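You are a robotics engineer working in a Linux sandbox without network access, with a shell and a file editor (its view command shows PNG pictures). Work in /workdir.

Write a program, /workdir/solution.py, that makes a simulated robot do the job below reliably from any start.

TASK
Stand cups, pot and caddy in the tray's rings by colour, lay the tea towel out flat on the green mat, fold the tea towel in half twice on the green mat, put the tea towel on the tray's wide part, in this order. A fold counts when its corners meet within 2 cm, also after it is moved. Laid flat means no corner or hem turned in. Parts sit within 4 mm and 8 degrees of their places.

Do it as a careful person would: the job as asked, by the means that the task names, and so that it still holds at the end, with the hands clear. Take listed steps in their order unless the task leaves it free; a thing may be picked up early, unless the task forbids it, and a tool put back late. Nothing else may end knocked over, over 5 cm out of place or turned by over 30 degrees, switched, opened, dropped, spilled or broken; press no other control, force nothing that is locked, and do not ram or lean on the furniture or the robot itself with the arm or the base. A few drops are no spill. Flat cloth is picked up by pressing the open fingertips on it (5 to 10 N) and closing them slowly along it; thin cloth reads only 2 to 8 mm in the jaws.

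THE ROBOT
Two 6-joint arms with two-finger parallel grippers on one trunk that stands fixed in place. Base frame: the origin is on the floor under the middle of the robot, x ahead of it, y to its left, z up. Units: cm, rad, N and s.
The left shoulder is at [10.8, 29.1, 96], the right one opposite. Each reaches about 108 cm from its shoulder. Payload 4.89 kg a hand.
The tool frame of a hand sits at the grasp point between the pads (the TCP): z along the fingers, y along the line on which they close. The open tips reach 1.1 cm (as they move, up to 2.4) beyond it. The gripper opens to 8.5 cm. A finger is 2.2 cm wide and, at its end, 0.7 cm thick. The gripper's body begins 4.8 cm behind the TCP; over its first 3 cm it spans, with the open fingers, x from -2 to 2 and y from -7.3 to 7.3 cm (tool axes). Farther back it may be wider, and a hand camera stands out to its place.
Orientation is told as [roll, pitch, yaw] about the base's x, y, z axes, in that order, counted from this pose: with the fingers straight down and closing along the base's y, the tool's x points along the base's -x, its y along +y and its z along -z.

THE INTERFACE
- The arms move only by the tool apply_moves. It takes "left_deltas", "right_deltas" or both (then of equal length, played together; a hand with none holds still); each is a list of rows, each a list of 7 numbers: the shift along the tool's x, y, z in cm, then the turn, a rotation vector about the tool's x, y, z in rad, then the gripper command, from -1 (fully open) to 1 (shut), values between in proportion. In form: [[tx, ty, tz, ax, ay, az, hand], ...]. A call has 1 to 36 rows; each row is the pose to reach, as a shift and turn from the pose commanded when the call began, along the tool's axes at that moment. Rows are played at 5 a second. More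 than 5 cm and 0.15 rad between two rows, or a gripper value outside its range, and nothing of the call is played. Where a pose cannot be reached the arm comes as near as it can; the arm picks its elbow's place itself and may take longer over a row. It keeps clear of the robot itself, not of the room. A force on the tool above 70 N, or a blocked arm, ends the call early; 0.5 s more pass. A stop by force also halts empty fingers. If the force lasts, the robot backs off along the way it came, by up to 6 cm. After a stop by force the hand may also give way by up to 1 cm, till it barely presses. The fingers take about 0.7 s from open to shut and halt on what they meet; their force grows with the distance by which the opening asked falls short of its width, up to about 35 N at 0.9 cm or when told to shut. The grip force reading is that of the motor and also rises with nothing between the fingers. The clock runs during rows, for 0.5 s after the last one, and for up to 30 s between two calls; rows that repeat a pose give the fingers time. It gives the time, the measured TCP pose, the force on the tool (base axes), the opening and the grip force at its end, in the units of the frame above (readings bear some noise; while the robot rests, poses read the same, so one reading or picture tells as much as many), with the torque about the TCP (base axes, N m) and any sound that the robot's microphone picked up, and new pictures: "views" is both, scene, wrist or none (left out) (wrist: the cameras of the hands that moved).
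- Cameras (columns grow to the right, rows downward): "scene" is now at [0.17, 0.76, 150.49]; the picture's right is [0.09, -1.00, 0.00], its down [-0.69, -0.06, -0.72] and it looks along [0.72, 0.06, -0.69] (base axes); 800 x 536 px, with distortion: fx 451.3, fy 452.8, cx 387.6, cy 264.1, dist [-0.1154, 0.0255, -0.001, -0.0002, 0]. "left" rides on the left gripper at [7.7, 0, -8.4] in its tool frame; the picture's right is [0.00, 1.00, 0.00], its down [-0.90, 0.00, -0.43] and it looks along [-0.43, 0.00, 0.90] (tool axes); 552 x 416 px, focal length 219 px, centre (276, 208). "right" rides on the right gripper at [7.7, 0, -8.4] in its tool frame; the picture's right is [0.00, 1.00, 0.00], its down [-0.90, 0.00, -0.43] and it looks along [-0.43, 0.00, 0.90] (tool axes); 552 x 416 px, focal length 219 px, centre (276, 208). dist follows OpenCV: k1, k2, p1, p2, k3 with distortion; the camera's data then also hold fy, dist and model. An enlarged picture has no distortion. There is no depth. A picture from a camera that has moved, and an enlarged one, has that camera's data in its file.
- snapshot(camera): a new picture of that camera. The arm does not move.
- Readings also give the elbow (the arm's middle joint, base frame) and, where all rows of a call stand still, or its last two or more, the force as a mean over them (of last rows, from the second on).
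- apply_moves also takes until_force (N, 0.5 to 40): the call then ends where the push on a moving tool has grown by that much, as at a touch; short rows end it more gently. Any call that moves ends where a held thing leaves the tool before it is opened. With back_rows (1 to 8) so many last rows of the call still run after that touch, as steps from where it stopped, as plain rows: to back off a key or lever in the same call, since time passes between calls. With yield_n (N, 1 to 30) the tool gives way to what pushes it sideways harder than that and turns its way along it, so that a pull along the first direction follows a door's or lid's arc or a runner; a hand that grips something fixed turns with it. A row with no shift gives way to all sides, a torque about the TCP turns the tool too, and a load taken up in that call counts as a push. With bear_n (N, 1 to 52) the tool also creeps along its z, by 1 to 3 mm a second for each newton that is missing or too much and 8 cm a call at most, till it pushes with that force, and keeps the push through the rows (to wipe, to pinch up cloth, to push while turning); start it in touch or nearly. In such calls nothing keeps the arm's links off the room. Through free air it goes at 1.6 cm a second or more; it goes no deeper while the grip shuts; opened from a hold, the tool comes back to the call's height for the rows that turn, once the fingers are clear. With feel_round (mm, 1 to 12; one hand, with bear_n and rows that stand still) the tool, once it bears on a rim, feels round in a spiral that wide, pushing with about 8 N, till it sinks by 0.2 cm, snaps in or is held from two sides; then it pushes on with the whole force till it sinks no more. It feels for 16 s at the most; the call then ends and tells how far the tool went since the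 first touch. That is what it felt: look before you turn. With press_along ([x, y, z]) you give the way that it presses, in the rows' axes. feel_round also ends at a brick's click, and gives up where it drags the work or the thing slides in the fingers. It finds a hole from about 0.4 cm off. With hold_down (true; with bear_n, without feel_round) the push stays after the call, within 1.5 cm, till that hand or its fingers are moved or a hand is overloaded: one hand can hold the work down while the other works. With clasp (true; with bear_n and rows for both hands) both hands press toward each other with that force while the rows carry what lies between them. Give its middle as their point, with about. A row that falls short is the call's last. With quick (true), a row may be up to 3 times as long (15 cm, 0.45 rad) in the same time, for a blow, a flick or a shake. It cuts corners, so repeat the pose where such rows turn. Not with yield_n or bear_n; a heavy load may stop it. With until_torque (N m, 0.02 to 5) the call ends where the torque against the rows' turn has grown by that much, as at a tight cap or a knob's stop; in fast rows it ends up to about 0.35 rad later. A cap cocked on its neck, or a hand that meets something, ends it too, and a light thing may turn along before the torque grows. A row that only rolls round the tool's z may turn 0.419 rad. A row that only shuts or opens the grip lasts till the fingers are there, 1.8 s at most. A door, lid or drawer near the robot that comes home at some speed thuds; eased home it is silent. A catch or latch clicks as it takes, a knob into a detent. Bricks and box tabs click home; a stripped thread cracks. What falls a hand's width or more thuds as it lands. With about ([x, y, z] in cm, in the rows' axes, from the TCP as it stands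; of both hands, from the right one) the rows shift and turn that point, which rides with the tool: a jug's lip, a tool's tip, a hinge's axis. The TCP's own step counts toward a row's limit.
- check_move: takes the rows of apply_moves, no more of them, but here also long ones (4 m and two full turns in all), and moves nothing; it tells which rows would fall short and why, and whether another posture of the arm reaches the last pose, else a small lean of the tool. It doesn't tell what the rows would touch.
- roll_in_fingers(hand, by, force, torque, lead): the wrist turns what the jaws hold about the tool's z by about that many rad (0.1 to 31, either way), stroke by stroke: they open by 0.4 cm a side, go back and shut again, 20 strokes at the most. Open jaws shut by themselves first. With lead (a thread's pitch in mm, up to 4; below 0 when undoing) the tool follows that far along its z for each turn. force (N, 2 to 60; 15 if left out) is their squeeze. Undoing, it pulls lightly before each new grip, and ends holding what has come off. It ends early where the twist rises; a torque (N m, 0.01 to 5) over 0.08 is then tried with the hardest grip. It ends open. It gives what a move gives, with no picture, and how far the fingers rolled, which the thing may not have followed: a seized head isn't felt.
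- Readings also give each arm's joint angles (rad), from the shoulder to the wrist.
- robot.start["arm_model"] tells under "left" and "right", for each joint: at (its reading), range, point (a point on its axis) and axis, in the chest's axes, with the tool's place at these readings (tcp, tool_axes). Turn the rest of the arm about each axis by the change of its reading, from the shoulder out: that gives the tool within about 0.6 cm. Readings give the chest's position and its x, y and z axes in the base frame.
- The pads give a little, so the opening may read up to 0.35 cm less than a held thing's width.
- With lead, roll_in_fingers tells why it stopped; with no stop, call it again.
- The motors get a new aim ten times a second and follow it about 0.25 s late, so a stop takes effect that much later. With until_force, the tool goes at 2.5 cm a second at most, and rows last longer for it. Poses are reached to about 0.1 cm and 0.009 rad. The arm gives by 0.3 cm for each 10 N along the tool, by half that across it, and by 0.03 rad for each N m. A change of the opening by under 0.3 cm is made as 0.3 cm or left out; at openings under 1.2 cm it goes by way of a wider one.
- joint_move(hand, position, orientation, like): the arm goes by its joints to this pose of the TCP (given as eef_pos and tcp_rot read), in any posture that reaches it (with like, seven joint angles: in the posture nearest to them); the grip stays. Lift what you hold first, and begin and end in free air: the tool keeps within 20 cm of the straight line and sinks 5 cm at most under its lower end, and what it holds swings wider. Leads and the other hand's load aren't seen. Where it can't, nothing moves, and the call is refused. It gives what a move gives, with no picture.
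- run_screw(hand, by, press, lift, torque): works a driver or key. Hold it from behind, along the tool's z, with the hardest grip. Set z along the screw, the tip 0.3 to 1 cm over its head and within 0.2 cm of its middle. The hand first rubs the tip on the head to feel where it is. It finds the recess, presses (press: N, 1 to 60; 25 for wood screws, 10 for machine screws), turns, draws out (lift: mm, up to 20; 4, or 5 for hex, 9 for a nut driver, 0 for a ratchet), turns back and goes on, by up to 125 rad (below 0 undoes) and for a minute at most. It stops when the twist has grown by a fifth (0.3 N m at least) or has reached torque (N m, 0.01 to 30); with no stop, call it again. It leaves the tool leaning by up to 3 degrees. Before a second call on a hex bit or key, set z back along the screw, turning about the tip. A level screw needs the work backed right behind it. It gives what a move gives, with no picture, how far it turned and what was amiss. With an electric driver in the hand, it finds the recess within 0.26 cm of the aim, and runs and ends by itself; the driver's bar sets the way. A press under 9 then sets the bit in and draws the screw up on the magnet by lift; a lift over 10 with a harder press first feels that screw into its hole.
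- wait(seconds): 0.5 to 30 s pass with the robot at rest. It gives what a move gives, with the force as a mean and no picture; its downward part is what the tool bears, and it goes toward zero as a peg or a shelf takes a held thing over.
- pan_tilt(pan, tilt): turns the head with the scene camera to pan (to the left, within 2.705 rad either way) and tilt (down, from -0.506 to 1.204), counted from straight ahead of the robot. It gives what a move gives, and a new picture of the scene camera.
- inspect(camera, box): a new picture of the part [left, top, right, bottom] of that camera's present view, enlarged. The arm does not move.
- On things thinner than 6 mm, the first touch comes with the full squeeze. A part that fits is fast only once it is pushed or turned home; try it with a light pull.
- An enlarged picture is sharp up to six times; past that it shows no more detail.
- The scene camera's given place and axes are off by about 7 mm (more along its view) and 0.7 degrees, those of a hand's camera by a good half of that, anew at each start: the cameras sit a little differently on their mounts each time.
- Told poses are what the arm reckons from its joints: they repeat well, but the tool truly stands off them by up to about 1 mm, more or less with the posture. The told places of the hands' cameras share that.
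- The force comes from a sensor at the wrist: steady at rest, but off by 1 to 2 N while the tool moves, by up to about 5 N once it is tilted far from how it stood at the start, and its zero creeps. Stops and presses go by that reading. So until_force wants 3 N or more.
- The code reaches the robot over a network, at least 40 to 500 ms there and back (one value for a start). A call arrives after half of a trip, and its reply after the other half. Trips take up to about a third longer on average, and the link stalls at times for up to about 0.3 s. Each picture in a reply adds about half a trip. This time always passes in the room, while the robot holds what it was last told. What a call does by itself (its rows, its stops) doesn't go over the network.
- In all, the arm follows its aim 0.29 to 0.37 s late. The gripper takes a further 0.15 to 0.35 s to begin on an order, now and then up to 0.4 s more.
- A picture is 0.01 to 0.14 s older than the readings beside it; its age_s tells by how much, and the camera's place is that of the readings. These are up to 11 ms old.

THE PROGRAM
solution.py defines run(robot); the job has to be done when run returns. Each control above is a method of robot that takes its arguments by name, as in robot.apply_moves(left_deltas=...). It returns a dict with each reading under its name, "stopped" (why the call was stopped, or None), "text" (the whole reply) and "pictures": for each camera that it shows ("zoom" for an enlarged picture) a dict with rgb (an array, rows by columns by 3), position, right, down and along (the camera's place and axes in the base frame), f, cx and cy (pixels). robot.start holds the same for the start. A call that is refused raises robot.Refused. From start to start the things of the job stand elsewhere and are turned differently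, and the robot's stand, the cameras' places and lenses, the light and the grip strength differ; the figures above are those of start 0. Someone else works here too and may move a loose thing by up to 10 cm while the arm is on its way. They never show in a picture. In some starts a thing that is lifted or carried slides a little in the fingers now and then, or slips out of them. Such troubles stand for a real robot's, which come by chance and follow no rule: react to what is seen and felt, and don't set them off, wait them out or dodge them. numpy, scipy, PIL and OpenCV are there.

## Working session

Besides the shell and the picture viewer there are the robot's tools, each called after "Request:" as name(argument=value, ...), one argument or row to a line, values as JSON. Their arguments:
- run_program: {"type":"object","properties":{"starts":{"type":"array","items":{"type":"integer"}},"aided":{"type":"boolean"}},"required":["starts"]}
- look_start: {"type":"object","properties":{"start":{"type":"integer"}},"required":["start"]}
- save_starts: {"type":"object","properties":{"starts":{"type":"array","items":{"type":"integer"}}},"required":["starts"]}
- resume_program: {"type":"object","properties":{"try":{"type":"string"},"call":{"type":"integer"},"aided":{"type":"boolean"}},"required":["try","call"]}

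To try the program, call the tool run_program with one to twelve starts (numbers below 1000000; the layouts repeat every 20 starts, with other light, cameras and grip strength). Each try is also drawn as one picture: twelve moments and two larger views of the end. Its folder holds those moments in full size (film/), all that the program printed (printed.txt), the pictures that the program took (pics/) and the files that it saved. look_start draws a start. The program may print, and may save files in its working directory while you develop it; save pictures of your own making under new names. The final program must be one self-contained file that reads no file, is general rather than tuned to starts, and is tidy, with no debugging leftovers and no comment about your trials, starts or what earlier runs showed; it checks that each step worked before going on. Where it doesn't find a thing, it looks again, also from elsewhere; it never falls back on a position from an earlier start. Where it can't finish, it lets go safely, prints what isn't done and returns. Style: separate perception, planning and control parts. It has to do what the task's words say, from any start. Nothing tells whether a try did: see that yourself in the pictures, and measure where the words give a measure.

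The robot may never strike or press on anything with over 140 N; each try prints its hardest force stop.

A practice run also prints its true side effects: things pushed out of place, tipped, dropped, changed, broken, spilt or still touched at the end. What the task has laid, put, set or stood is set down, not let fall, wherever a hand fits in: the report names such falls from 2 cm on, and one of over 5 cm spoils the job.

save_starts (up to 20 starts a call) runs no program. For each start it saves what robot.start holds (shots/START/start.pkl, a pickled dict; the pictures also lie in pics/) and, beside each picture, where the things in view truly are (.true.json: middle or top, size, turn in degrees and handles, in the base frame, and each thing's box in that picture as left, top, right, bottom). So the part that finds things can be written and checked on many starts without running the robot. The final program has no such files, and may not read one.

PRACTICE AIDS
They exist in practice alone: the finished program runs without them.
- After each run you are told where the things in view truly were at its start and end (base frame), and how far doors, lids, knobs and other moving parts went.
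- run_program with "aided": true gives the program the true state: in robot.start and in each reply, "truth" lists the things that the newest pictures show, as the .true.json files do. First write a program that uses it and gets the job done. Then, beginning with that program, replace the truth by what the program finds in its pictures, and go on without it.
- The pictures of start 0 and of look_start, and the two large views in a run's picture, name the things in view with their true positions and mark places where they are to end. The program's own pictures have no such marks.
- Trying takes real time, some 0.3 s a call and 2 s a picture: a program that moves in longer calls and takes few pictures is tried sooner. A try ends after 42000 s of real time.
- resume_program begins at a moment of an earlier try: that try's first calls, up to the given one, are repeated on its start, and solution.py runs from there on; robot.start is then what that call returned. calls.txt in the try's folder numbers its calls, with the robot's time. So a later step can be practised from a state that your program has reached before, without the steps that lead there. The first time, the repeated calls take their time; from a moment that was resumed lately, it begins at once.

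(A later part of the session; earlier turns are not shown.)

```bash
cd /workdir
for s in 21 22 23 24 25 26 28 29 30 32 35 37; do echo $s $(grep -E 'WALL|END' runs/022_start$s/log.txt) $(grep ' real ' runs/022_start$s/log.txt | tail -1 | cut -c1-24); done; for s in 23 25 28 30 32 37; do echo == $s; grep VARIANT runs/022_start$s/log.txt; sed -n '/STAGE fold_first/,$p' runs/022_start$s/log.txt | grep -E 'STAGE|SNAP|look_at' | sed -e 's/np.float64(\([^)]*\))/\1/g; s/, /,/g; s/  */ /g' | cut -c1-200; done
```

```text
21 WALL 09:51:43 207 real 2978 t 547.8 n6
22 WALL 09:52:21 END real 1275 END real 1275
23 WALL 09:51:42 END real 3359 END real 3359
24 WALL 09:52:20 END real 1158 END real 1158
25 WALL 09:52:20 END real 2005 END real 2005
26 WALL 09:52:16 226 real 3583 t 631.6 n1
28 WALL 09:51:42 END real 3130 END real 3130
29 WALL 09:52:20 207 real 2980 t 527.8 n6
30 WALL 09:51:42 END real 1727 END real 1727
32 WALL 09:51:43 END real 3435 END real 3435
35 WALL 09:51:43 END real 113 END real 113
37 WALL 09:52:16 END real 2573 END real 2573
== 23
VARIANT 2 f1 opening 3.5 tow 2
STAGE fold_first after call 145
SNAP take_cloth [[57.4,-35.5,72.1],[86.8,-36.0,72.1],[86.7,4.1,72.1],[57.4,4.3,72.1]] SPREAD [29.4 29.3 39.8 40.1 49.3 49.9] [0.33,0.33]
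SNAP carry_cloth [[55.0,-33.8,76.0],[83.4,-33.3,75.1],[85.4,-32.9,75.2],[56.8,-34.9,73.9]] SPREAD [28.4 28.7 2.1 2. 30.4 26.6] [0.24,0.29]
SNAP carry_cloth [[54.2,-21.7,72.1],[83.7,-23.4,72.2],[85.6,-22.9,72.2],[56.0,-24.3,72.1]] SPREAD [29.5 29.6 3.2 2. 31.4 27.7] [0.24,0.33]
 > look_at_mat top7 area 671 [ 70. -13.07] 30.4 x 21.9 dir 3 misfit 1.2 SPREAD [29.5 29.6 3.1 2. 31.4 27.7]
STAGE fold_second after call 158
SNAP take_cloth [[57.1,-21.7,72.1],[80.8,-23.7,72.2],[82.6,-23.2,72.2],[58.8,-24.1,72.1]] SPREAD [23.8 23.8 2.9 1.9 25.5 22. ] [0.35,0.48]
SNAP carry_cloth [[79.7,-20.0,72.8],[82.9,-23.0,77.6],[82.6,-23.0,74.1],[81.0,-22.5,73.8]] SPREAD [4.4 1.7 2.8 0.3 4.2 2. ] [0.35,0.44]
SNAP carry_cloth [[71.9,-20.0,72.2],[67.6,-24.2,72.1],[71.2,-22.9,72.4],[71.3,-22.5,72.2]] SPREAD [6. 0.4 2.6 3.8 3. 4.1] [0.35,0.44]
 > look_at_mat top8 area 332 [ 63.78 -12.32] 21.9 x 15.0 dir 90 misfit 1.0 SPREAD [5.9 0.4 2.6 3.8 3. 4. ]
STAGE tow_onto_tray after call 171
SNAP take_cloth [[72.0,-20.4,72.2],[67.8,-24.3,72.1],[71.3,-23.2,72.4],[71.3,-22.9,72.2]] SPREAD [5.7 0.3 2.6 3.7 2.9 3.8] [0.92,2.84]
SNAP carry_cloth [[71.9,30.1,72.2],[66.3,31.4,72.1],[69.1,29.1,72.5],[69.5,29.2,72.2]] SPREAD [5.7 0.4 2.6 3.6 3. 3.9] [0.84,2.84]
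SNAP carry_cloth [[75.4,32.9,73.6],[73.5,36.2,72.1],[74.1,32.9,72.8],[74.2,33.0,72.7]] SPREAD [3.8 0.1 1.2 3.4 1.3 3.3] [0.77,2.84]
SNAP carry_cloth [[84.7,33.6,72.8],[82.4,37.4,72.9],[82.8,33.9,73.0],[83.0,34.0,72.9]] SPREAD [4.4 0.2 1.7 3.5 1.9 3.5] [0.73,2.84]
 > look_at_wide_part top9 area 290 [91.13 41.06] 18.0 x 16.2 dir 177 misfit 2.0 SPREAD [5.4 0.2 1.7 4.2 1.9 4.2]
STAGE seat_tea_set after call 187
STAGE withdraw after call 193
== 25
VARIANT 4 f1 opening 3.5 tow 1
STAGE fold_first after call 132
SNAP take_cloth [[61.1,-41.5,72.1],[90.5,-41.4,72.1],[91.4,-1.4,72.1],[62.4,-1.9,72.1]] SPREAD [29.4 29. 39.6 40. 50.3 48.5] [0.29,0.86]
SNAP carry_cloth [[59.6,-34.5,75.3],[88.2,-34.0,74.2],[89.3,-34.3,74.3],[61.3,-35.0,75.4]] SPREAD [28.6 28. 1.8 1.1 29.7 26.9] [0.29,0.22]
SNAP carry_cloth [[60.0,-23.3,72.1],[89.3,-23.4,72.3],[90.4,-23.0,72.1],[61.1,-22.6,72.1]] SPREAD [29.3 29.3 1.3 1.2 30.4 28.2] [0.29,0.22]
 > look_at_mat top6 area 662 [ 75.19 -12.59] 30.0 x 21.8 dir 179 misfit 0.6 SPREAD [29.3 29.3 1.3 1.2 30.4 28.2]
STAGE fold_second after call 145
SNAP take_cloth [[60.7,-23.6,72.1],[88.7,-23.5,72.3],[89.7,-23.2,72.1],[61.8,-22.8,72.1]] SPREAD [28. 27.9 1.4 1. 29. 26.9] [5.33,4.54]
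STAGE free_hands after call 150
STAGE withdraw after call 150
== 28
VARIANT 6 f1 opening 3.5 tow 0
STAGE fold_first after call 160
SNAP take_cloth [[62.5,-35.2,72.1],[91.9,-34.9,72.1],[92.5,4.7,72.1],[63.2,4.7,72.1]] SPREAD [29.4 29.3 39.9 39.6 49.9 48.9] [0.29,0.79]
SNAP carry_cloth [[59.4,-35.6,75.5],[87.7,-34.0,74.1],[89.0,-33.9,74.2],[60.4,-34.0,75.5]] SPREAD [28.3 28.6 1.9 1.3 29.6 27.3] [0.29,0.16]
SNAP carry_cloth [[60.0,-23.3,72.1],[89.4,-23.2,72.1],[90.0,-22.7,72.1],[60.8,-22.3,72.1]] SPREAD [29.4 29.2 1.3 0.8 30. 28.6] [0.29,0.16]
 > look_at_mat top8 area 664 [ 75.04 -12.77] 29.9 x 22.0 dir 0 misfit 0.9 SPREAD [29.4 29.2 1.4 0.8 30. 28.6]
STAGE fold_second after call 173
SNAP take_cloth [[62.4,-23.0,72.1],[87.2,-23.1,72.2],[88.3,-22.5,72.2],[62.7,-21.9,72.1]] SPREAD [24.8 25.6 1.1 1.3 25.9 24.5] [0.36,1.08]
SNAP carry_cloth [[84.1,-22.1,73.6],[87.6,-21.9,75.1],[86.2,-15.0,72.5],[78.1,-12.3,72.1]] SPREAD [ 3.5 8.5 11.5 7. 7.4 13.5] [0.36,1.03]
SNAP carry_cloth [[76.6,-22.3,72.1],[75.6,-22.4,72.3],[82.7,-11.9,72.2],[72.5,-12.7,72.1]] SPREAD [ 1. 10.2 10.4 12.7 12.1 10.2] [0.36,1.03]
 > look_at_mat top9 area 364 [ 70.59 -12.11] 21.7 x 17.5 dir 92 misfit 3.5 SPREAD [ 1. 10.2 10.4 12.8 12.1 10.3]
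STAGE tow_onto_tray after call 186
SNAP take_cloth [[76.4,-20.5,72.1],[75.3,-18.8,72.3],[82.1,-11.8,72.3],[72.4,-11.2,72.1]] SPREAD [ 2. 9.7 10.1 9.8 10.4 8.1] [1.03,2.83]
SNAP carry_cloth [[102.2,7.2,72.1],[101.6,8.7,72.3],[108.7,15.7,73.3],[100.3,17.9,72.1]] SPREAD [ 1.6 8.7 10.9 10. 10.7 9.3] [0.89,2.83]
SNAP carry_cloth [[105.7,18.5,72.5],[104.4,19.8,73.1],[109.9,26.8,74.4],[100.9,27.9,72.7]] SPREAD [ 1.8 9.1 10.6 8.9 9.3 8.8] [0.84,2.83]
SNAP carry_cloth [[105.3,28.0,72.7],[104.0,29.9,72.9],[110.0,36.7,74.7],[100.6,36.9,72.7]] SPREAD [ 2.3 9.4 10.1 9.1 9.9 7.8] [0.89,2.83]
 > look_at_wide_part top10 area 320 [98.86 34.46] 21.4 x 15.2 dir 77 misfit 2.3 SPREAD [ 1.3 9.8 10.4 11. 11.3 9.2]
STAGE seat_tea_set after call 202
STAGE withdraw after call 208
== 30
VARIANT 8 f1 opening 3.5 tow 2
STAGE fold_first after call 120
STAGE free_hands after call 123
STAGE withdraw after call 126
== 32
VARIANT 9 f1 opening 4.3 tow 0
STAGE fold_first after call 152
SNAP take_cloth [[94.7,-35.2,72.1],[65.9,-33.4,72.6],[67.4,6.2,72.9],[96.5,4.4,72.1]] SPREAD [28.9 29.2 39.6 39.6 49.6 48.6] [0.49,0.35]
SNAP carry_cloth [[89.0,-35.4,74.9],[61.7,-38.7,75.8],[60.7,-33.2,75.3],[88.7,-34.1,75.1]] SPREAD [27.5 28. 1.3 5.6 28.4 27.4] [0.23,0.23]
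SNAP carry_cloth [[89.4,-23.3,72.2],[60.3,-23.1,72.8],[59.6,-22.4,72.1],[89.2,-22.4,72.1]] SPREAD [29.1 29.6 0.9 1. 29.8 28.9] [0.23,0.23]
 > look_at_mat top8 area 668 [ 74.6 -12.29] 30.1 x 21.9 dir 180 misfit 0.8 SPREAD [29.1 29.6 1. 1. 29.8 28.9]
STAGE fold_second after call 165
SNAP take_cloth [[86.8,-23.4,72.3],[63.1,-23.0,72.7],[62.4,-22.3,72.1],[86.9,-22.6,72.1]] SPREAD [23.7 24.5 0.8 1. 24.4 23.8] [0.49,0.52]
SNAP carry_cloth [[88.3,-23.4,75.5],[85.4,-23.1,75.1],[87.2,-22.0,73.5],[87.7,-22.4,74.9]] SPREAD [2.9 0.6 1.2 2.1 1.8 2.4] [0.49,0.49]
SNAP carry_cloth [[74.9,-23.6,72.6],[74.1,-23.2,72.1],[76.6,-22.1,72.2],[75.3,-22.5,72.4]] SPREAD [0.9 1.4 1.2 2.7 2.3 1.4] [0.43,0.49]
 > look_at_mat top9 area 347 [ 68.22 -12.42] 22.1 x 15.5 dir 91 misfit 1.0 SPREAD [0.9 1.4 1.2 2.7 2.3 1.4]
STAGE tow_onto_tray after call 178
SNAP take_cloth [[74.7,-20.4,73.0],[74.0,-20.7,72.1],[76.5,-19.5,72.2],[75.2,-19.9,72.4]] SPREAD [0.8 1.4 0.7 2.8 2. 1.4] [1.13,2.81]
SNAP carry_cloth [[95.5,7.6,72.8],[94.3,6.7,72.1],[96.9,7.7,72.1],[95.7,7.6,72.4]] SPREAD [1.5 1.2 0.2 2.8 1.4 1.7] [0.52,2.81]
SNAP carry_cloth [[97.7,18.8,73.3],[96.3,17.2,72.1],[98.7,18.9,72.9],[97.6,18.6,73.0]] SPREAD [2.1 1.1 0.2 2.9 1. 1.9] [0.52,2.81]
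SNAP carry_cloth [[96.8,29.6,73.4],[95.5,27.5,72.7],[97.7,29.8,72.9],[96.6,29.5,73.1]] SPREAD [2.5 1.1 0.2 3.2 0.9 2.3] [0.52,2.81]
 > look_at_wide_part top10 area 303 [89.12 33.64] 20.5 x 15.4 dir 102 misfit 4.3 SPREAD [2.4 1.2 0.2 3.3 1. 2.2]
STAGE seat_tea_set after call 194
STAGE withdraw after call 200
== 37
VARIANT 11 f1 opening 4.3 tow 2
STAGE fold_first after call 120
SNAP take_cloth [[62.4,-45.5,72.1],[91.7,-43.4,72.1],[90.3,-3.7,72.1],[60.8,-5.9,72.2]] SPREAD [29.4 29.6 39.6 39.7 50.3 48.6] [0.43,0.35]
SNAP carry_cloth [[60.3,-37.2,75.4],[88.8,-37.2,75.9],[89.4,-37.7,75.0],[61.1,-36.6,75.3]] SPREAD [28.5 28.3 1. 0.8 29.1 27.7] [0.23,0.27]
SNAP carry_cloth [[60.0,-24.6,72.1],[89.2,-24.3,72.2],[90.4,-24.2,72.5],[60.7,-24.2,72.1]] SPREAD [29.2 29.7 0.8 1.2 30.4 28.5] [0.23,0.27]
 > look_at_mat top5 area 670 [ 75.13 -13.54] 30.1 x 22.0 dir 0 misfit 0.4 SPREAD [29.2 29.7 0.8 1.2 30.4 28.5]
STAGE fold_second after call 133
SNAP take_cloth [[62.5,-24.6,72.2],[87.1,-24.0,72.3],[88.5,-24.0,72.5],[63.0,-24.2,72.1]] SPREAD [24.6 25.5 0.6 1.4 26. 24.1] [0.47,1.17]
SNAP carry_cloth [[84.0,-23.7,73.6],[87.0,-23.2,74.9],[86.6,-16.8,72.7],[73.6,-15.0,72.1]] SPREAD [ 3. 13.1 13.6 6.4 7.4 15.7] [0.47,1.13]
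SNAP carry_cloth [[76.5,-24.5,72.1],[75.5,-23.3,72.3],[84.2,-13.6,72.4],[71.3,-15.5,72.1]] SPREAD [ 1.6 13. 10.4 13. 13.3 8.9] [0.47,1.13]
 > look_at_mat top6 area 424 [ 71.21 -12.51] 23.7 x 18.8 dir 91 misfit 4.3 SPREAD [ 1.6 13. 10.4 13. 13.3 8.9]
STAGE tow_onto_tray after call 146
SNAP take_cloth [[76.6,-24.9,72.1],[75.6,-23.7,72.3],[84.3,-14.7,72.9],[71.3,-15.9,72.1]] SPREAD [ 1.6 13.1 10.4 12.5 12.8 8.9] [0.66,2.85]
SNAP carry_cloth [[70.2,11.8,72.1],[70.9,13.3,72.3],[81.2,11.1,72.1],[76.2,20.0,72.1]] SPREAD [ 1.7 10.2 10.2 10.5 11. 8.5] [0.59,2.85]
SNAP carry_cloth [[77.6,16.1,72.4],[79.0,17.3,72.8],[84.6,11.2,74.0],[84.8,21.4,72.7]] SPREAD [ 1.8 10.2 8.9 8.3 8.5 7.1] [0.59,2.85]
SNAP carry_cloth [[86.6,16.1,72.8],[88.1,17.3,72.9],[92.9,10.9,74.2],[94.9,21.0,72.7]] SPREAD [ 1.9 10.3 9.6 8. 8.2 7.7] [0.59,2.85]
 > look_at_wide_part top7 area 383 [95.29 20.79] 22.1 x 18.3 dir 179 misfit 4.2 SPREAD [ 1.8 10.2 9.6 8.6 8.6 7.9]
STAGE seat_tea_set after call 162
STAGE withdraw after call 168
```

```bash
cd /workdir; ls src exp tmp runs; wc -l src/*.py
```

```text
exp:
base.py
cl.py
dev.py
e1.py
e2.py
e3.py
e4.py
e5.py
kin.py
x1.py
x2.py
x3.py
x4.py
x5.py
x6.py
x7.py
x8.py
x9.py
xl.py
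y1.py
y2.py
y3.py

runs:
002_start0
003_start0
003_start1
003_start2
003_start3
003_start4
003_start5
003_start6
003_start7
004_start0
004_start1
004_start2
004_start5
005_start0
006_start0
006_start12
006_start14
006_start16
006_start3
006_start5
006_start7
006_start9
007_start0
007_start14
007_start2
007_start3
008_start1
008_start14
008_start4
008_start5
009_start1
010_start1
011_start1
012_start1
013_start1
014_start1
015_start1
016_start1
017_start1
018_start1
019_start1
020_start0
020_start1
020_start12
020_start15
021_start0
021_start1
021_start12
021_start17
021_start22
021_start24
022_start21
022_start22
022_start23
022_start24
022_start25
022_start26
022_start28
022_start29
022_start30
022_start32
022_start35
022_start37

src:
00_head.py
10_geometry.py
20_camera.py
22_mat.py
24_outlines.py
26_things.py
30_towel.py
40_reach.py
42_grasps.py
44_pinches.py
46_tracks.py
60_rig.py
62_cloth.py
70_table.py
72_tea_set.py
74_towel.py
76_folds.py
90_run.py

tmp:
dry.py
k.py
lay.py
lg.sh
load.py
m.png
m0.png
m1.png
m2.png
m3.png
m7.pkl
mont.py
mounts.pkl
pl.sh
st.sh
sub.py
t1.py
t10.py
t11.py
t12.py
t2.py
t3.py
t4.py
t5.py
t6.py
t7.py
t8.py
t9.py
t_edge.py
t_sp.py
t_towel.py
v.sh
   16 src/00_head.py
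  118 src/10_geometry.py
  140 src/20_camera.py
  116 src/22_mat.py
  120 src/24_outlines.py
  223 src/26_things.py
  160 src/30_towel.py
  105 src/40_reach.py
  102 src/42_grasps.py
  165 src/44_pinches.py
   83 src/46_tracks.py
  139 src/60_rig.py
   66 src/62_cloth.py
   89 src/70_table.py
  161 src/72_tea_set.py
  153 src/74_towel.py
  106 src/76_folds.py
   34 src/90_run.py
 2096 total
```

```bash
cd /workdir; cat src/00_head.py src/10_geometry.py src/20_camera.py src/22_mat.py src/24_outlines.py
```

```text
"""Sets a tea tray: cups, pot and caddy go into their rings, then the tea towel is spread on
the green mat, folded in half twice and laid on the tray's wide part.

Parts: geometry, perception, planning, control, and the job's steps. Units are cm, rad and N,
in the robot's base frame.
"""
import functools
import itertools
import math
from dataclasses import dataclass, replace

import cv2
import numpy as np
from scipy import ndimage, optimize
from scipy.spatial.transform import Rotation



# ======================================================================================
# Geometry
# ======================================================================================

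UP = np.array([0.0, 0.0, 1.0])
TOOL_DOWN = np.diag([-1.0, 1.0, -1.0])


def unit(vector):
    vector = np.asarray(vector, float)
    return vector / max(np.linalg.norm(vector), 1e-9)


def distance(a, b):
    return float(np.linalg.norm(np.asarray(a, float) - np.asarray(b, float)))


def heading(angle):
    return np.array([math.cos(angle), math.sin(angle)])


def angle_of(vector):
    return math.atan2(vector[1], vector[0])


def left_of(vector):
    return np.array([-vector[1], vector[0]])


def wrap(angle):
    return (angle + math.pi) % (2 * math.pi) - math.pi


def at_height(xy, z):
    """Points of the plane (any leading shape) as 3D points at height z."""
    xy = np.asarray(xy, float)[..., :2]
    return np.concatenate([xy, np.broadcast_to(z, xy.shape[:-1])[..., None]], axis=-1)


def turn(rotation_vector):
    return Rotation.from_rotvec(rotation_vector).as_matrix()


@dataclass
class Pose:
    """A hand's pose: fingers down, turned by yaw, then leaned the way `lean` points and by
    as many rad as it is long. The jaws close across the yaw's heading; the camera sits behind."""
    position: np.ndarray
    yaw: float = 0.0
    lean: np.ndarray = (0.0, 0.0)

    def __post_init__(self):
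        self.position, self.lean = np.array(self.position, float), np.array(self.lean, float)
        self.axes = turn(at_height(-left_of(self.lean), 0.0)) @ turn(self.yaw * UP) @ TOOL_DOWN

    @classmethod
    def placing(cls, tool_point, place, yaw, lean):
        """The pose that puts a point given in tool axes at a place."""
        return cls(place - cls(np.zeros(3), yaw, lean).axes @ tool_point, yaw, lean)

    @classmethod
    def from_readings(cls, position, roll_pitch_yaw, yaw_near):
        axes = Rotation.from_euler("xyz", roll_pitch_yaw).as_matrix() @ TOOL_DOWN
        lean = unit(axes[:2, 2]) * math.acos(min(1.0, -axes[2, 2]))
        upright = turn(at_height(left_of(lean), 0.0)) @ axes
        return cls(position, yaw_near + wrap(angle_of(-upright[:, 0]) - yaw_near), lean)

    def place_of(self, tool_points):
        return self.position + np.asarray(tool_points, float) @ self.axes.T

    def shifted(self, shift):
        return Pose(self.position + shift, self.yaw, self.lean)

    def raised_to(self, z):
        return Pose(at_height(self.position, z), self.yaw, self.lean)

    def toward(self, other, share):
        return Pose(self.position + share * (other.position - self.position),
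                    self.yaw + share * (other.yaw - self.yaw),
                    self.lean + share * (other.lean - self.lean))

    def turn_to(self, other):
        """An upper bound on the angle turned on the way to another pose."""
        return abs(other.yaw - self.yaw) + distance(other.lean, self.lean)


@dataclass
class Rectangle:
    centre: np.ndarray
    along: np.ndarray
    length: float
    width: float

    @classmethod
    def around(cls, points):
        """The smallest rectangle round the points; `along` follows its longer side."""
        centre, (first, second), degrees = cv2.minAreaRect(np.float32(points))
        along = heading(math.radians(degrees))
        if first < second:
            first, second, along = second, first, left_of(along)
        return cls(np.array(centre), along, first, second)

    def point(self, along, across):
        """The point at these shares (-1 to 1) of the half length and half width."""
        return (self.centre + along * self.length / 2 * self.along
                + across * self.width / 2 * left_of(self.along))

    def corners(self, grown=0.0):
        return np.array([self.point(a, b) + grown * (a * self.along + b * left_of(self.along))
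                         for a, b in ((-1, -1), (1, -1), (1, 1), (-1, 1))])

    def margin(self, points):
        """How far inside the outline each point lies; negative outside."""
        offset = np.asarray(points, float)[..., :2] - self.centre
        return np.minimum(self.length / 2 - np.abs(offset @ self.along),
                          self.width / 2 - np.abs(offset @ left_of(self.along)))


# ======================================================================================
# Perception: cameras
# ======================================================================================

FULLY_OPEN = 8.5


class View:
    """One picture with its camera's pose and lens; for a hand camera, the jaws' opening too."""

    def __init__(self, picture, mount=np.zeros(6), white=np.ones(3), opening=None):
        told_axes = np.array([picture["right"], picture["down"], picture["along"]], float).T
        self.axes = told_axes @ turn(mount[3:])
        self.position = np.array(picture["position"], float) + told_axes @ mount[:3]
        self.focal = np.array([picture["f"], picture.get("fy", picture["f"])], float)
        self.centre = np.array([picture["cx"], picture["cy"]], float) - 0.5
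        self.distortion = np.array(picture.get("dist", np.zeros(5)), float)
        self.raw, self.white, self.opening = picture["rgb"], white, opening

    def rgb(self):
        """The picture without the camera's colour cast."""
        return np.float32(self.raw / self.white)

    def project(self, points):
        """Pixels of the points, and whether each is in the picture and clear of the hand."""
        local = (np.asarray(points, float) - self.position) @ self.axes
        flat = local[..., :2] / np.maximum(local[..., 2:], 1e-3)
        x, y = flat[..., 0], flat[..., 1]
        seen = (local[..., 2] > 0) & (x * x + y * y < 2.5)
        if self.opening is not None:
            seen &= ~self.behind_hand(x, y)
        if self.distortion.any():
            k1, k2, p1, p2, k3 = self.distortion
            r2 = np.minimum(x * x + y * y, 2.5)
            radial = 1 + r2 * (k1 + r2 * (k2 + r2 * k3))
            flat = np.stack([x * radial + 2 * p1 * x * y + p2 * (r2 + 2 * x * x),
                             y * radial + p1 * (r2 + 2 * y * y) + 2 * p2 * x * y], axis=-1)
        pixels = flat * self.focal + self.centre
        seen &= ((pixels >= 0) & (pixels <= np.array(self.raw.shape[1::-1]) - 1)).all(axis=-1)
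        return pixels, seen

    def behind_hand(self, x, y):
        """Whether the hand that carries this camera hides these directions of view."""
        gap = 0.087 * self.opening / 2 - 0.05
        outer = gap + 0.2 + 1.2 * np.maximum(y - 0.12, 0) + 2.0 * np.maximum(y - 0.3, 0)
        return (y > 0.68) | ((y > 0.12) & (np.abs(x) > gap) & (np.abs(x) < outer))

    def sample(self, image, points):
        """Values of an image of this view at the points, and which of them are seen."""
        pixels, seen = self.project(points)
        listed = np.float32(pixels).reshape(-1, 2)
        padded = np.resize(listed, (-(-len(listed) // 1024), 1024, 2))
        values = cv2.remap(image, padded, None, cv2.INTER_LINEAR)
        values = values.reshape(-1, *image.shape[2:])[:len(listed)]
        return values.reshape(seen.shape + image.shape[2:]), seen


class TopView:
    """A rectangular piece of a level plane as if seen from straight above."""

    def __init__(self, view, low, high, z, cell):
        self.low, self.cell = np.asarray(low, float), cell
        shape = np.ceil((np.asarray(high) - self.low) / cell).astype(int)
        self.grid = self.place(np.moveaxis(np.indices(shape), 0, -1))
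        self.rgb, self.seen = view.sample(view.rgb, at_height(self.grid, z))

    def place(self, index):
        return self.low + np.asarray(index) * self.cell

    def lookup(self, image, points):
        """Values of an image on this grid at the nearest cells; zero beyond its border."""
        index = np.rint((np.asarray(points)[..., :2] - self.low) / self.cell).astype(int)
        inside = ((index >= 0) & (index < image.shape[:2])).all(axis=-1)
        index = index * inside[..., None]
        return image[index[..., 0], index[..., 1]] * inside


def chroma(rgb):
    """Log ratios green to red and blue to green: colour apart from brightness."""
    logs = np.log(np.maximum(rgb, 0) + 6.0)
    return logs[..., 1] - logs[..., 0], logs[..., 2] - logs[..., 1]


def is_green(rgb):
    over_red, blue_over = chroma(rgb)
    return (over_red > 0.1) & (blue_over < 0.02)


def is_blue(rgb):
    over_red, blue_over = chroma(rgb)
    return (blue_over > 0.2) & (over_red > 0.1)


def is_red(rgb):
    over_red, blue_over = chroma(rgb)
    return (over_red < -0.55) & (blue_over > -0.45)


def is_white(rgb):
    over_red, blue_over = chroma(rgb)
    return (np.abs(over_red + 0.03) < 0.13) & (np.abs(blue_over + 0.02) < 0.15)


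def is_wood(rgb):
    over_red, blue_over = chroma(rgb)
    return (np.abs(over_red + 0.25) < 0.2) & (np.abs(blue_over + 0.5) < 0.25)


def white_of(colours):
    """A camera's colour cast, from colours of which the brighter ones are truly white."""
    colours = np.float32(colours).reshape(-1, 3)
    unclipped = colours[colours.max(axis=1) < 245]
    colours = unclipped if len(unclipped) > 20 else colours
    bright = colours[colours.min(axis=1) >= np.percentile(colours.min(axis=1), 85)]
    return np.median(bright / np.maximum(bright.mean(axis=1, keepdims=True), 1), axis=0)


def disc(radius):
    size = 2 * int(round(radius)) + 1
    return cv2.getStructuringElement(cv2.MORPH_ELLIPSE, (size, size))


def opened(mask, radius):
    return cv2.morphologyEx(np.uint8(mask), cv2.MORPH_OPEN, disc(radius)) > 0


def closed(mask, radius):
    return cv2.morphologyEx(np.uint8(mask), cv2.MORPH_CLOSE, disc(radius)) > 0


def heaviest_patch(mask, weight=None):
    """The connected part of a mask with the most cells, or with the most weight."""
    labels, count = ndimage.label(mask)
    if count == 0:
        return mask
    sums = np.bincount(labels.ravel(), (mask if weight is None else weight & mask).ravel())
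    return (labels == np.argmax(sums)) & mask


# ======================================================================================
# Perception: the mat, which also serves to calibrate the hand cameras
# ======================================================================================

WORKSPACE = (np.array([30.0, -75.0]), np.array([125.0, 75.0]))
MAT_SIZE = np.array([54.0, 52.0])


def guess_table_height(first, second):
    """The height at which two views agree best about where the green mat lies."""
    def agreement(z):
        tops = [TopView(view, *WORKSPACE, z, 1.0) for view in (first, second)]
        both = tops[0].seen & tops[1].seen
        a, b = (is_green(top.rgb) & both for top in tops)
        return (a & b).sum() / ((a | b).sum() + 100)

    heights = np.arange(55.0, 92.0, 0.5)
    scores = [agreement(z) for z in heights]
    return float(heights[np.argmax(scores)]) if max(scores) > 0.5 else None


def find_mat(view, z):
    """The mat's outline, or None. `along` is the side that runs to the robot's left."""
    top = TopView(view, *WORKSPACE, z, 0.4)
    patch = heaviest_patch(opened(closed(is_green(top.rgb) & top.seen, 1), 10))
    if patch.sum() * top.cell ** 2 < 1200:
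        return None
    rough = Rectangle.around(top.grid[opened(patch, 25) if opened(patch, 25).any() else patch])
    along = max((rough.along, left_of(rough.along)), key=lambda axis: abs(axis[1]))
    axes = np.array([along, left_of(along)]) * np.sign(along[1])
    local = top.grid[patch] @ axes.T
    ends = []
    for axis in (0, 1):
        lanes = np.rint(local[:, 1 - axis]).astype(int)
        labels, names = lanes - lanes.min() + 1, np.unique(lanes - lanes.min() + 1)
        ends.append([np.median(extreme(local[:, axis], labels, names))
                     for extreme in (ndimage.minimum, ndimage.maximum)])
    ends = np.array(ends)
    return Rectangle(ends.mean(axis=1) @ axes, axes[0], *(ends[:, 1] - ends[:, 0] + top.cell))


def mat_border(mat, step=0.7):
    """Points along the mat's four sides, with their outward normals and side numbers."""
    points, normals, sides = [], [], []
    corners = mat.corners()
    for side, (start, end) in enumerate(zip(corners, np.roll(corners, -1, axis=0))):
        shares = np.arange(2.0, distance(start, end) - 2.0, step) / distance(start, end)
        points += list(start + shares[:, None] * (end - start))
        normals += [-left_of(unit(end - start))] * len(shares)
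        sides += [side] * len(shares)
    return np.array(points), np.array(normals), np.array(sides)


def table_white(views, mat, z):
    """A camera's colour cast, from the white table top round the mat."""
    points, normals, _ = mat_border(mat)
    beside = at_height([points + offset * normals for offset in (1.5, 2.0, 2.5)], z)
    samples = [view.sample(view.raw, beside) for view in views]
    colours = np.float32(np.concatenate([values[seen] for values, seen in samples]))
    colours = colours[(colours.max(axis=1) < 245) & (colours.min(axis=1) > 70)]
    if len(colours) < 30:
        return white_of(views[0].raw)
    return np.median(colours / colours.mean(axis=1, keepdims=True), axis=0)


def mat_edge_pixels(view, mat, z, reach):
    """Pixels where a view shows the step from mat to table, with their side numbers."""
    points, normals, sides = mat_border(mat)
    offsets = np.arange(-reach - 0.6, reach + 0.6, 0.05)
    lines = points[:, None] + offsets[:, None] * normals[:, None]
    colours, seen = view.sample(view.rgb, at_height(lines, z))
    rise = ndimage.gaussian_filter1d(colours[..., 0], 2.0, axis=1, order=1)
    peak = np.argmax(rise[:, 12:-12], axis=1) + 12
    rows = np.arange(len(points))
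    inner, outer = colours[rows, peak - 12], colours[rows, peak + 12]
    good = (seen.all(axis=1) & is_green(inner) & ~is_green(outer)
            & (outer[:, 0] > 1.4 * inner[:, 0]))
    near_peak = np.abs(np.arange(len(offsets)) - peak[:, None]) <= 8
    weights = np.maximum(rise - 0.3 * rise[rows, peak, None], 0) * near_peak + 1e-9
    found = points + normals * (weights @ offsets / weights.sum(axis=1))[:, None]
    return view.project(at_height(found[good], z))[0], sides[good]


def calibrate_mount(pictures, white, opening, mat, z):
    """How a camera truly sits, from its pictures of the mat's edges.

    Returns its shift and turn, the mat's outline (refined if there are several pictures), and
    the typical misfit in pixels. How far blur shifts the edges is fitted along with them.
    """
    doubt = 2.0 if len(pictures) > 1 else 1e-3
    spread = np.array([0.5] * 3 + [0.008] * 3 + [0.2, doubt, doubt, 0.02 * doubt])

    def outline_after(change):
        return Rectangle(mat.centre + change[7:9], heading(angle_of(mat.along) + change[9]),
                         *MAT_SIZE)

    def misfits(change, edges):
        corners, parts = at_height(outline_after(change).corners(), z), []
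        for picture, (pixels, sides) in zip(pictures, edges):
            view = View(picture, change[:6])
            lines = np.cross(corners - view.position, np.roll(corners, -1, 0) - view.position)
            lines = lines @ view.axes
            lines /= np.linalg.norm(lines[:, :2], axis=1, keepdims=True)
            parts.append((at_height(pixels - view.centre, view.focal[0]) * lines[sides]).sum(axis=1))
        return np.concatenate(parts) - change[6]

    change = np.zeros(len(spread))
    for reach, scale in ((4.0, 2.0), (1.5, 0.7), (0.5, 0.3)):
        edges = [mat_edge_pixels(View(picture, change[:6], white, opening), outline_after(change),
                                 z, reach) for picture in pictures]
        change = optimize.least_squares(lambda c: np.r_[misfits(c, edges), 0.3 * c / spread],
                                        change, loss="soft_l1", f_scale=scale, x_scale=spread).x
    rest = np.abs(misfits(change, edges))
    return change[:6], outline_after(change), np.median(rest) if len(rest) > 80 else math.inf


# ======================================================================================
# Perception: matching the outlines of known shapes to a picture's edges
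# ======================================================================================

class Edges:
    """The colour edges of a view, blurred to about `grain` cm at the distance of `near`."""

    def __init__(self, view, near, grain):
        self.view = view
        self.pixels_per_cm = view.focal[0] / distance(view.position, near)
        blur = max(0.8, grain * self.pixels_per_cm)
        smooth = cv2.GaussianBlur(np.log(view.rgb + 25.0), (0, 0), max(0.8, blur / 2))
        dx, dy = (cv2.Sobel(smooth, cv2.CV_32F, *order) for order in ((1, 0), (0, 1)))
        tensor = np.dstack([(dx * dx + dy * dy).sum(axis=2), (dx * dx - dy * dy).sum(axis=2),
                            2 * (dx * dy).sum(axis=2)])
        self.tensor = cv2.GaussianBlur(tensor, (0, 0), blur / 2)
        noise = 1.5 * np.median(self.tensor[..., 0]) + 1e-4
        self.direction = np.float32(self.tensor[..., 1:] / (self.tensor[..., :1] + noise))

    def normals(self, points, tangents):
        step = self.view.project(points + 0.05 * tangents)[0] - self.view.project(points)[0]
        step /= np.maximum(np.linalg.norm(step, axis=-1, keepdims=True), 1e-9)
        return np.stack([-step[..., 1], step[..., 0]], axis=-1)

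    @staticmethod
    def doubled(normals):
        x, y = normals[..., 0], normals[..., 1]
        return np.stack([x * x - y * y, 2 * x * y], axis=-1)

    def agreement(self, points, tangents, shifts):
        """For each shift of an outline: summed edge agreement, and how many points are seen."""
        wanted = self.doubled(self.normals(points, tangents))
        found, seen = self.view.sample(self.direction, points + shifts[:, None])
        return ((found * wanted).sum(axis=-1) * seen).sum(axis=-1), seen.sum(axis=-1)

    def nearest(self, points, tangents, reach):
        """The strongest edge within reach across each outline point: pixel, normal, weight."""
        pixels, seen = self.view.project(points)
        normals = self.normals(points, tangents)
        offsets = np.linspace(-1, 1, 25) * max(reach * self.pixels_per_cm, 1.5)
        lines = np.float32(pixels[:, None] + offsets[:, None] * normals[:, None])
        wanted = self.doubled(normals)[:, None]
        across = (cv2.remap(self.tensor, lines, None, cv2.INTER_CUBIC)[..., 1:] * wanted).sum(-1)
        aligned = (cv2.remap(self.direction, lines, None, cv2.INTER_LINEAR) * wanted).sum(-1)
        peaks = (across >= np.roll(across, 1, axis=1)) & (across >= np.roll(across, -1, axis=1))
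        peaks[:, [0, -1]] = False
        merit = peaks * np.maximum(across, 0) ** 0.25 * (1.2 - (offsets / offsets[-1]) ** 2)
        rows, best = np.arange(len(points)), np.argmax(merit, axis=1)
        weights = np.maximum(aligned[rows, best], 0) * peaks[rows, best] * seen
        return lines[rows, best], normals, weights


def best_agreement(edge_maps, outline_in, shifts):
    """Mean agreement (-1 to 1) of an outline over several views, for each shift."""
    total, count = np.zeros(len(shifts)), np.zeros(len(shifts))
    for edges in edge_maps:
        points, tangents = outline_in(edges.view)
        if len(points):
            agreement, seen = edges.agreement(points, tangents, shifts)
            total += agreement / len(points)
            count += seen / len(points)
    return total / np.maximum(count, 0.6 * len(edge_maps))


def fit_outline(edge_maps, outline_in, moved, pose, reaches):
    """Refines a pose. outline_in(view, pose) gives the outline's points and tangents there,
    and moved(points, pose, change) the same points after a small change of the pose."""
    pose = np.array(pose, float)
    for reach in reaches:
        matches = []
        for edges in edge_maps:
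            points, tangents = outline_in(edges.view, pose)
            if len(points):
                matches.append((edges, points, *edges.nearest(points, tangents, reach)))

        def misfits(change):
            parts = [weights / edges.pixels_per_cm * (normals * (
                edges.view.project(moved(points, pose, change))[0] - pixels)).sum(axis=1)
                for edges, points, pixels, normals, weights in matches]
            return np.concatenate(parts + [0.02 * change])

        pose = pose + optimize.least_squares(misfits, np.zeros(len(pose)), loss="cauchy",
                                             f_scale=reach / 4).x
    return pose


def circle(centre, radius, count):
    """Points and tangents of a level circle."""
    angles = np.arange(count) * 2 * math.pi / count
    outward = at_height(np.stack([np.cos(angles), np.sin(angles)], axis=1), 0.0)
    return centre + radius * outward, np.cross(UP, outward)


def silhouette(view, foot, profile, count):
    """Points and tangents along the outer outline of a convex, upright, round body."""
    cloud = np.concatenate([circle(foot + z * UP, radius, 48)[0] for z, radius in profile])
    local = (cloud - view.position) @ view.axes
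    if local[:, 2].min() < 1:
        return np.zeros((0, 3)), np.zeros((0, 3))
    flat = np.float32(1000 * local[:, :2] / local[:, 2:])
    order = cv2.convexHull(flat, returnPoints=False)[:, 0]
    order = np.append(order, order[0])
    travelled = np.r_[0, np.cumsum(np.linalg.norm(np.diff(flat[order], axis=0), axis=1))]
    stations = (np.arange(count) + 0.5) * travelled[-1] / count
    piece = np.searchsorted(travelled, stations) - 1
    share = (stations - travelled[piece]) / np.diff(travelled)[piece]
    steps = np.diff(cloud[order], axis=0)[piece]
    return (cloud[order[piece]] + share[:, None] * steps,
            steps / np.linalg.norm(steps, axis=1, keepdims=True))


def joined(outlines):
    return tuple(np.concatenate(part) for part in zip(*outlines))


def square_of_shifts(reach, step):
    line = np.arange(-reach, reach + step / 2, step)
    return at_height(np.array(list(itertools.product(line, line))), 0.0)
```

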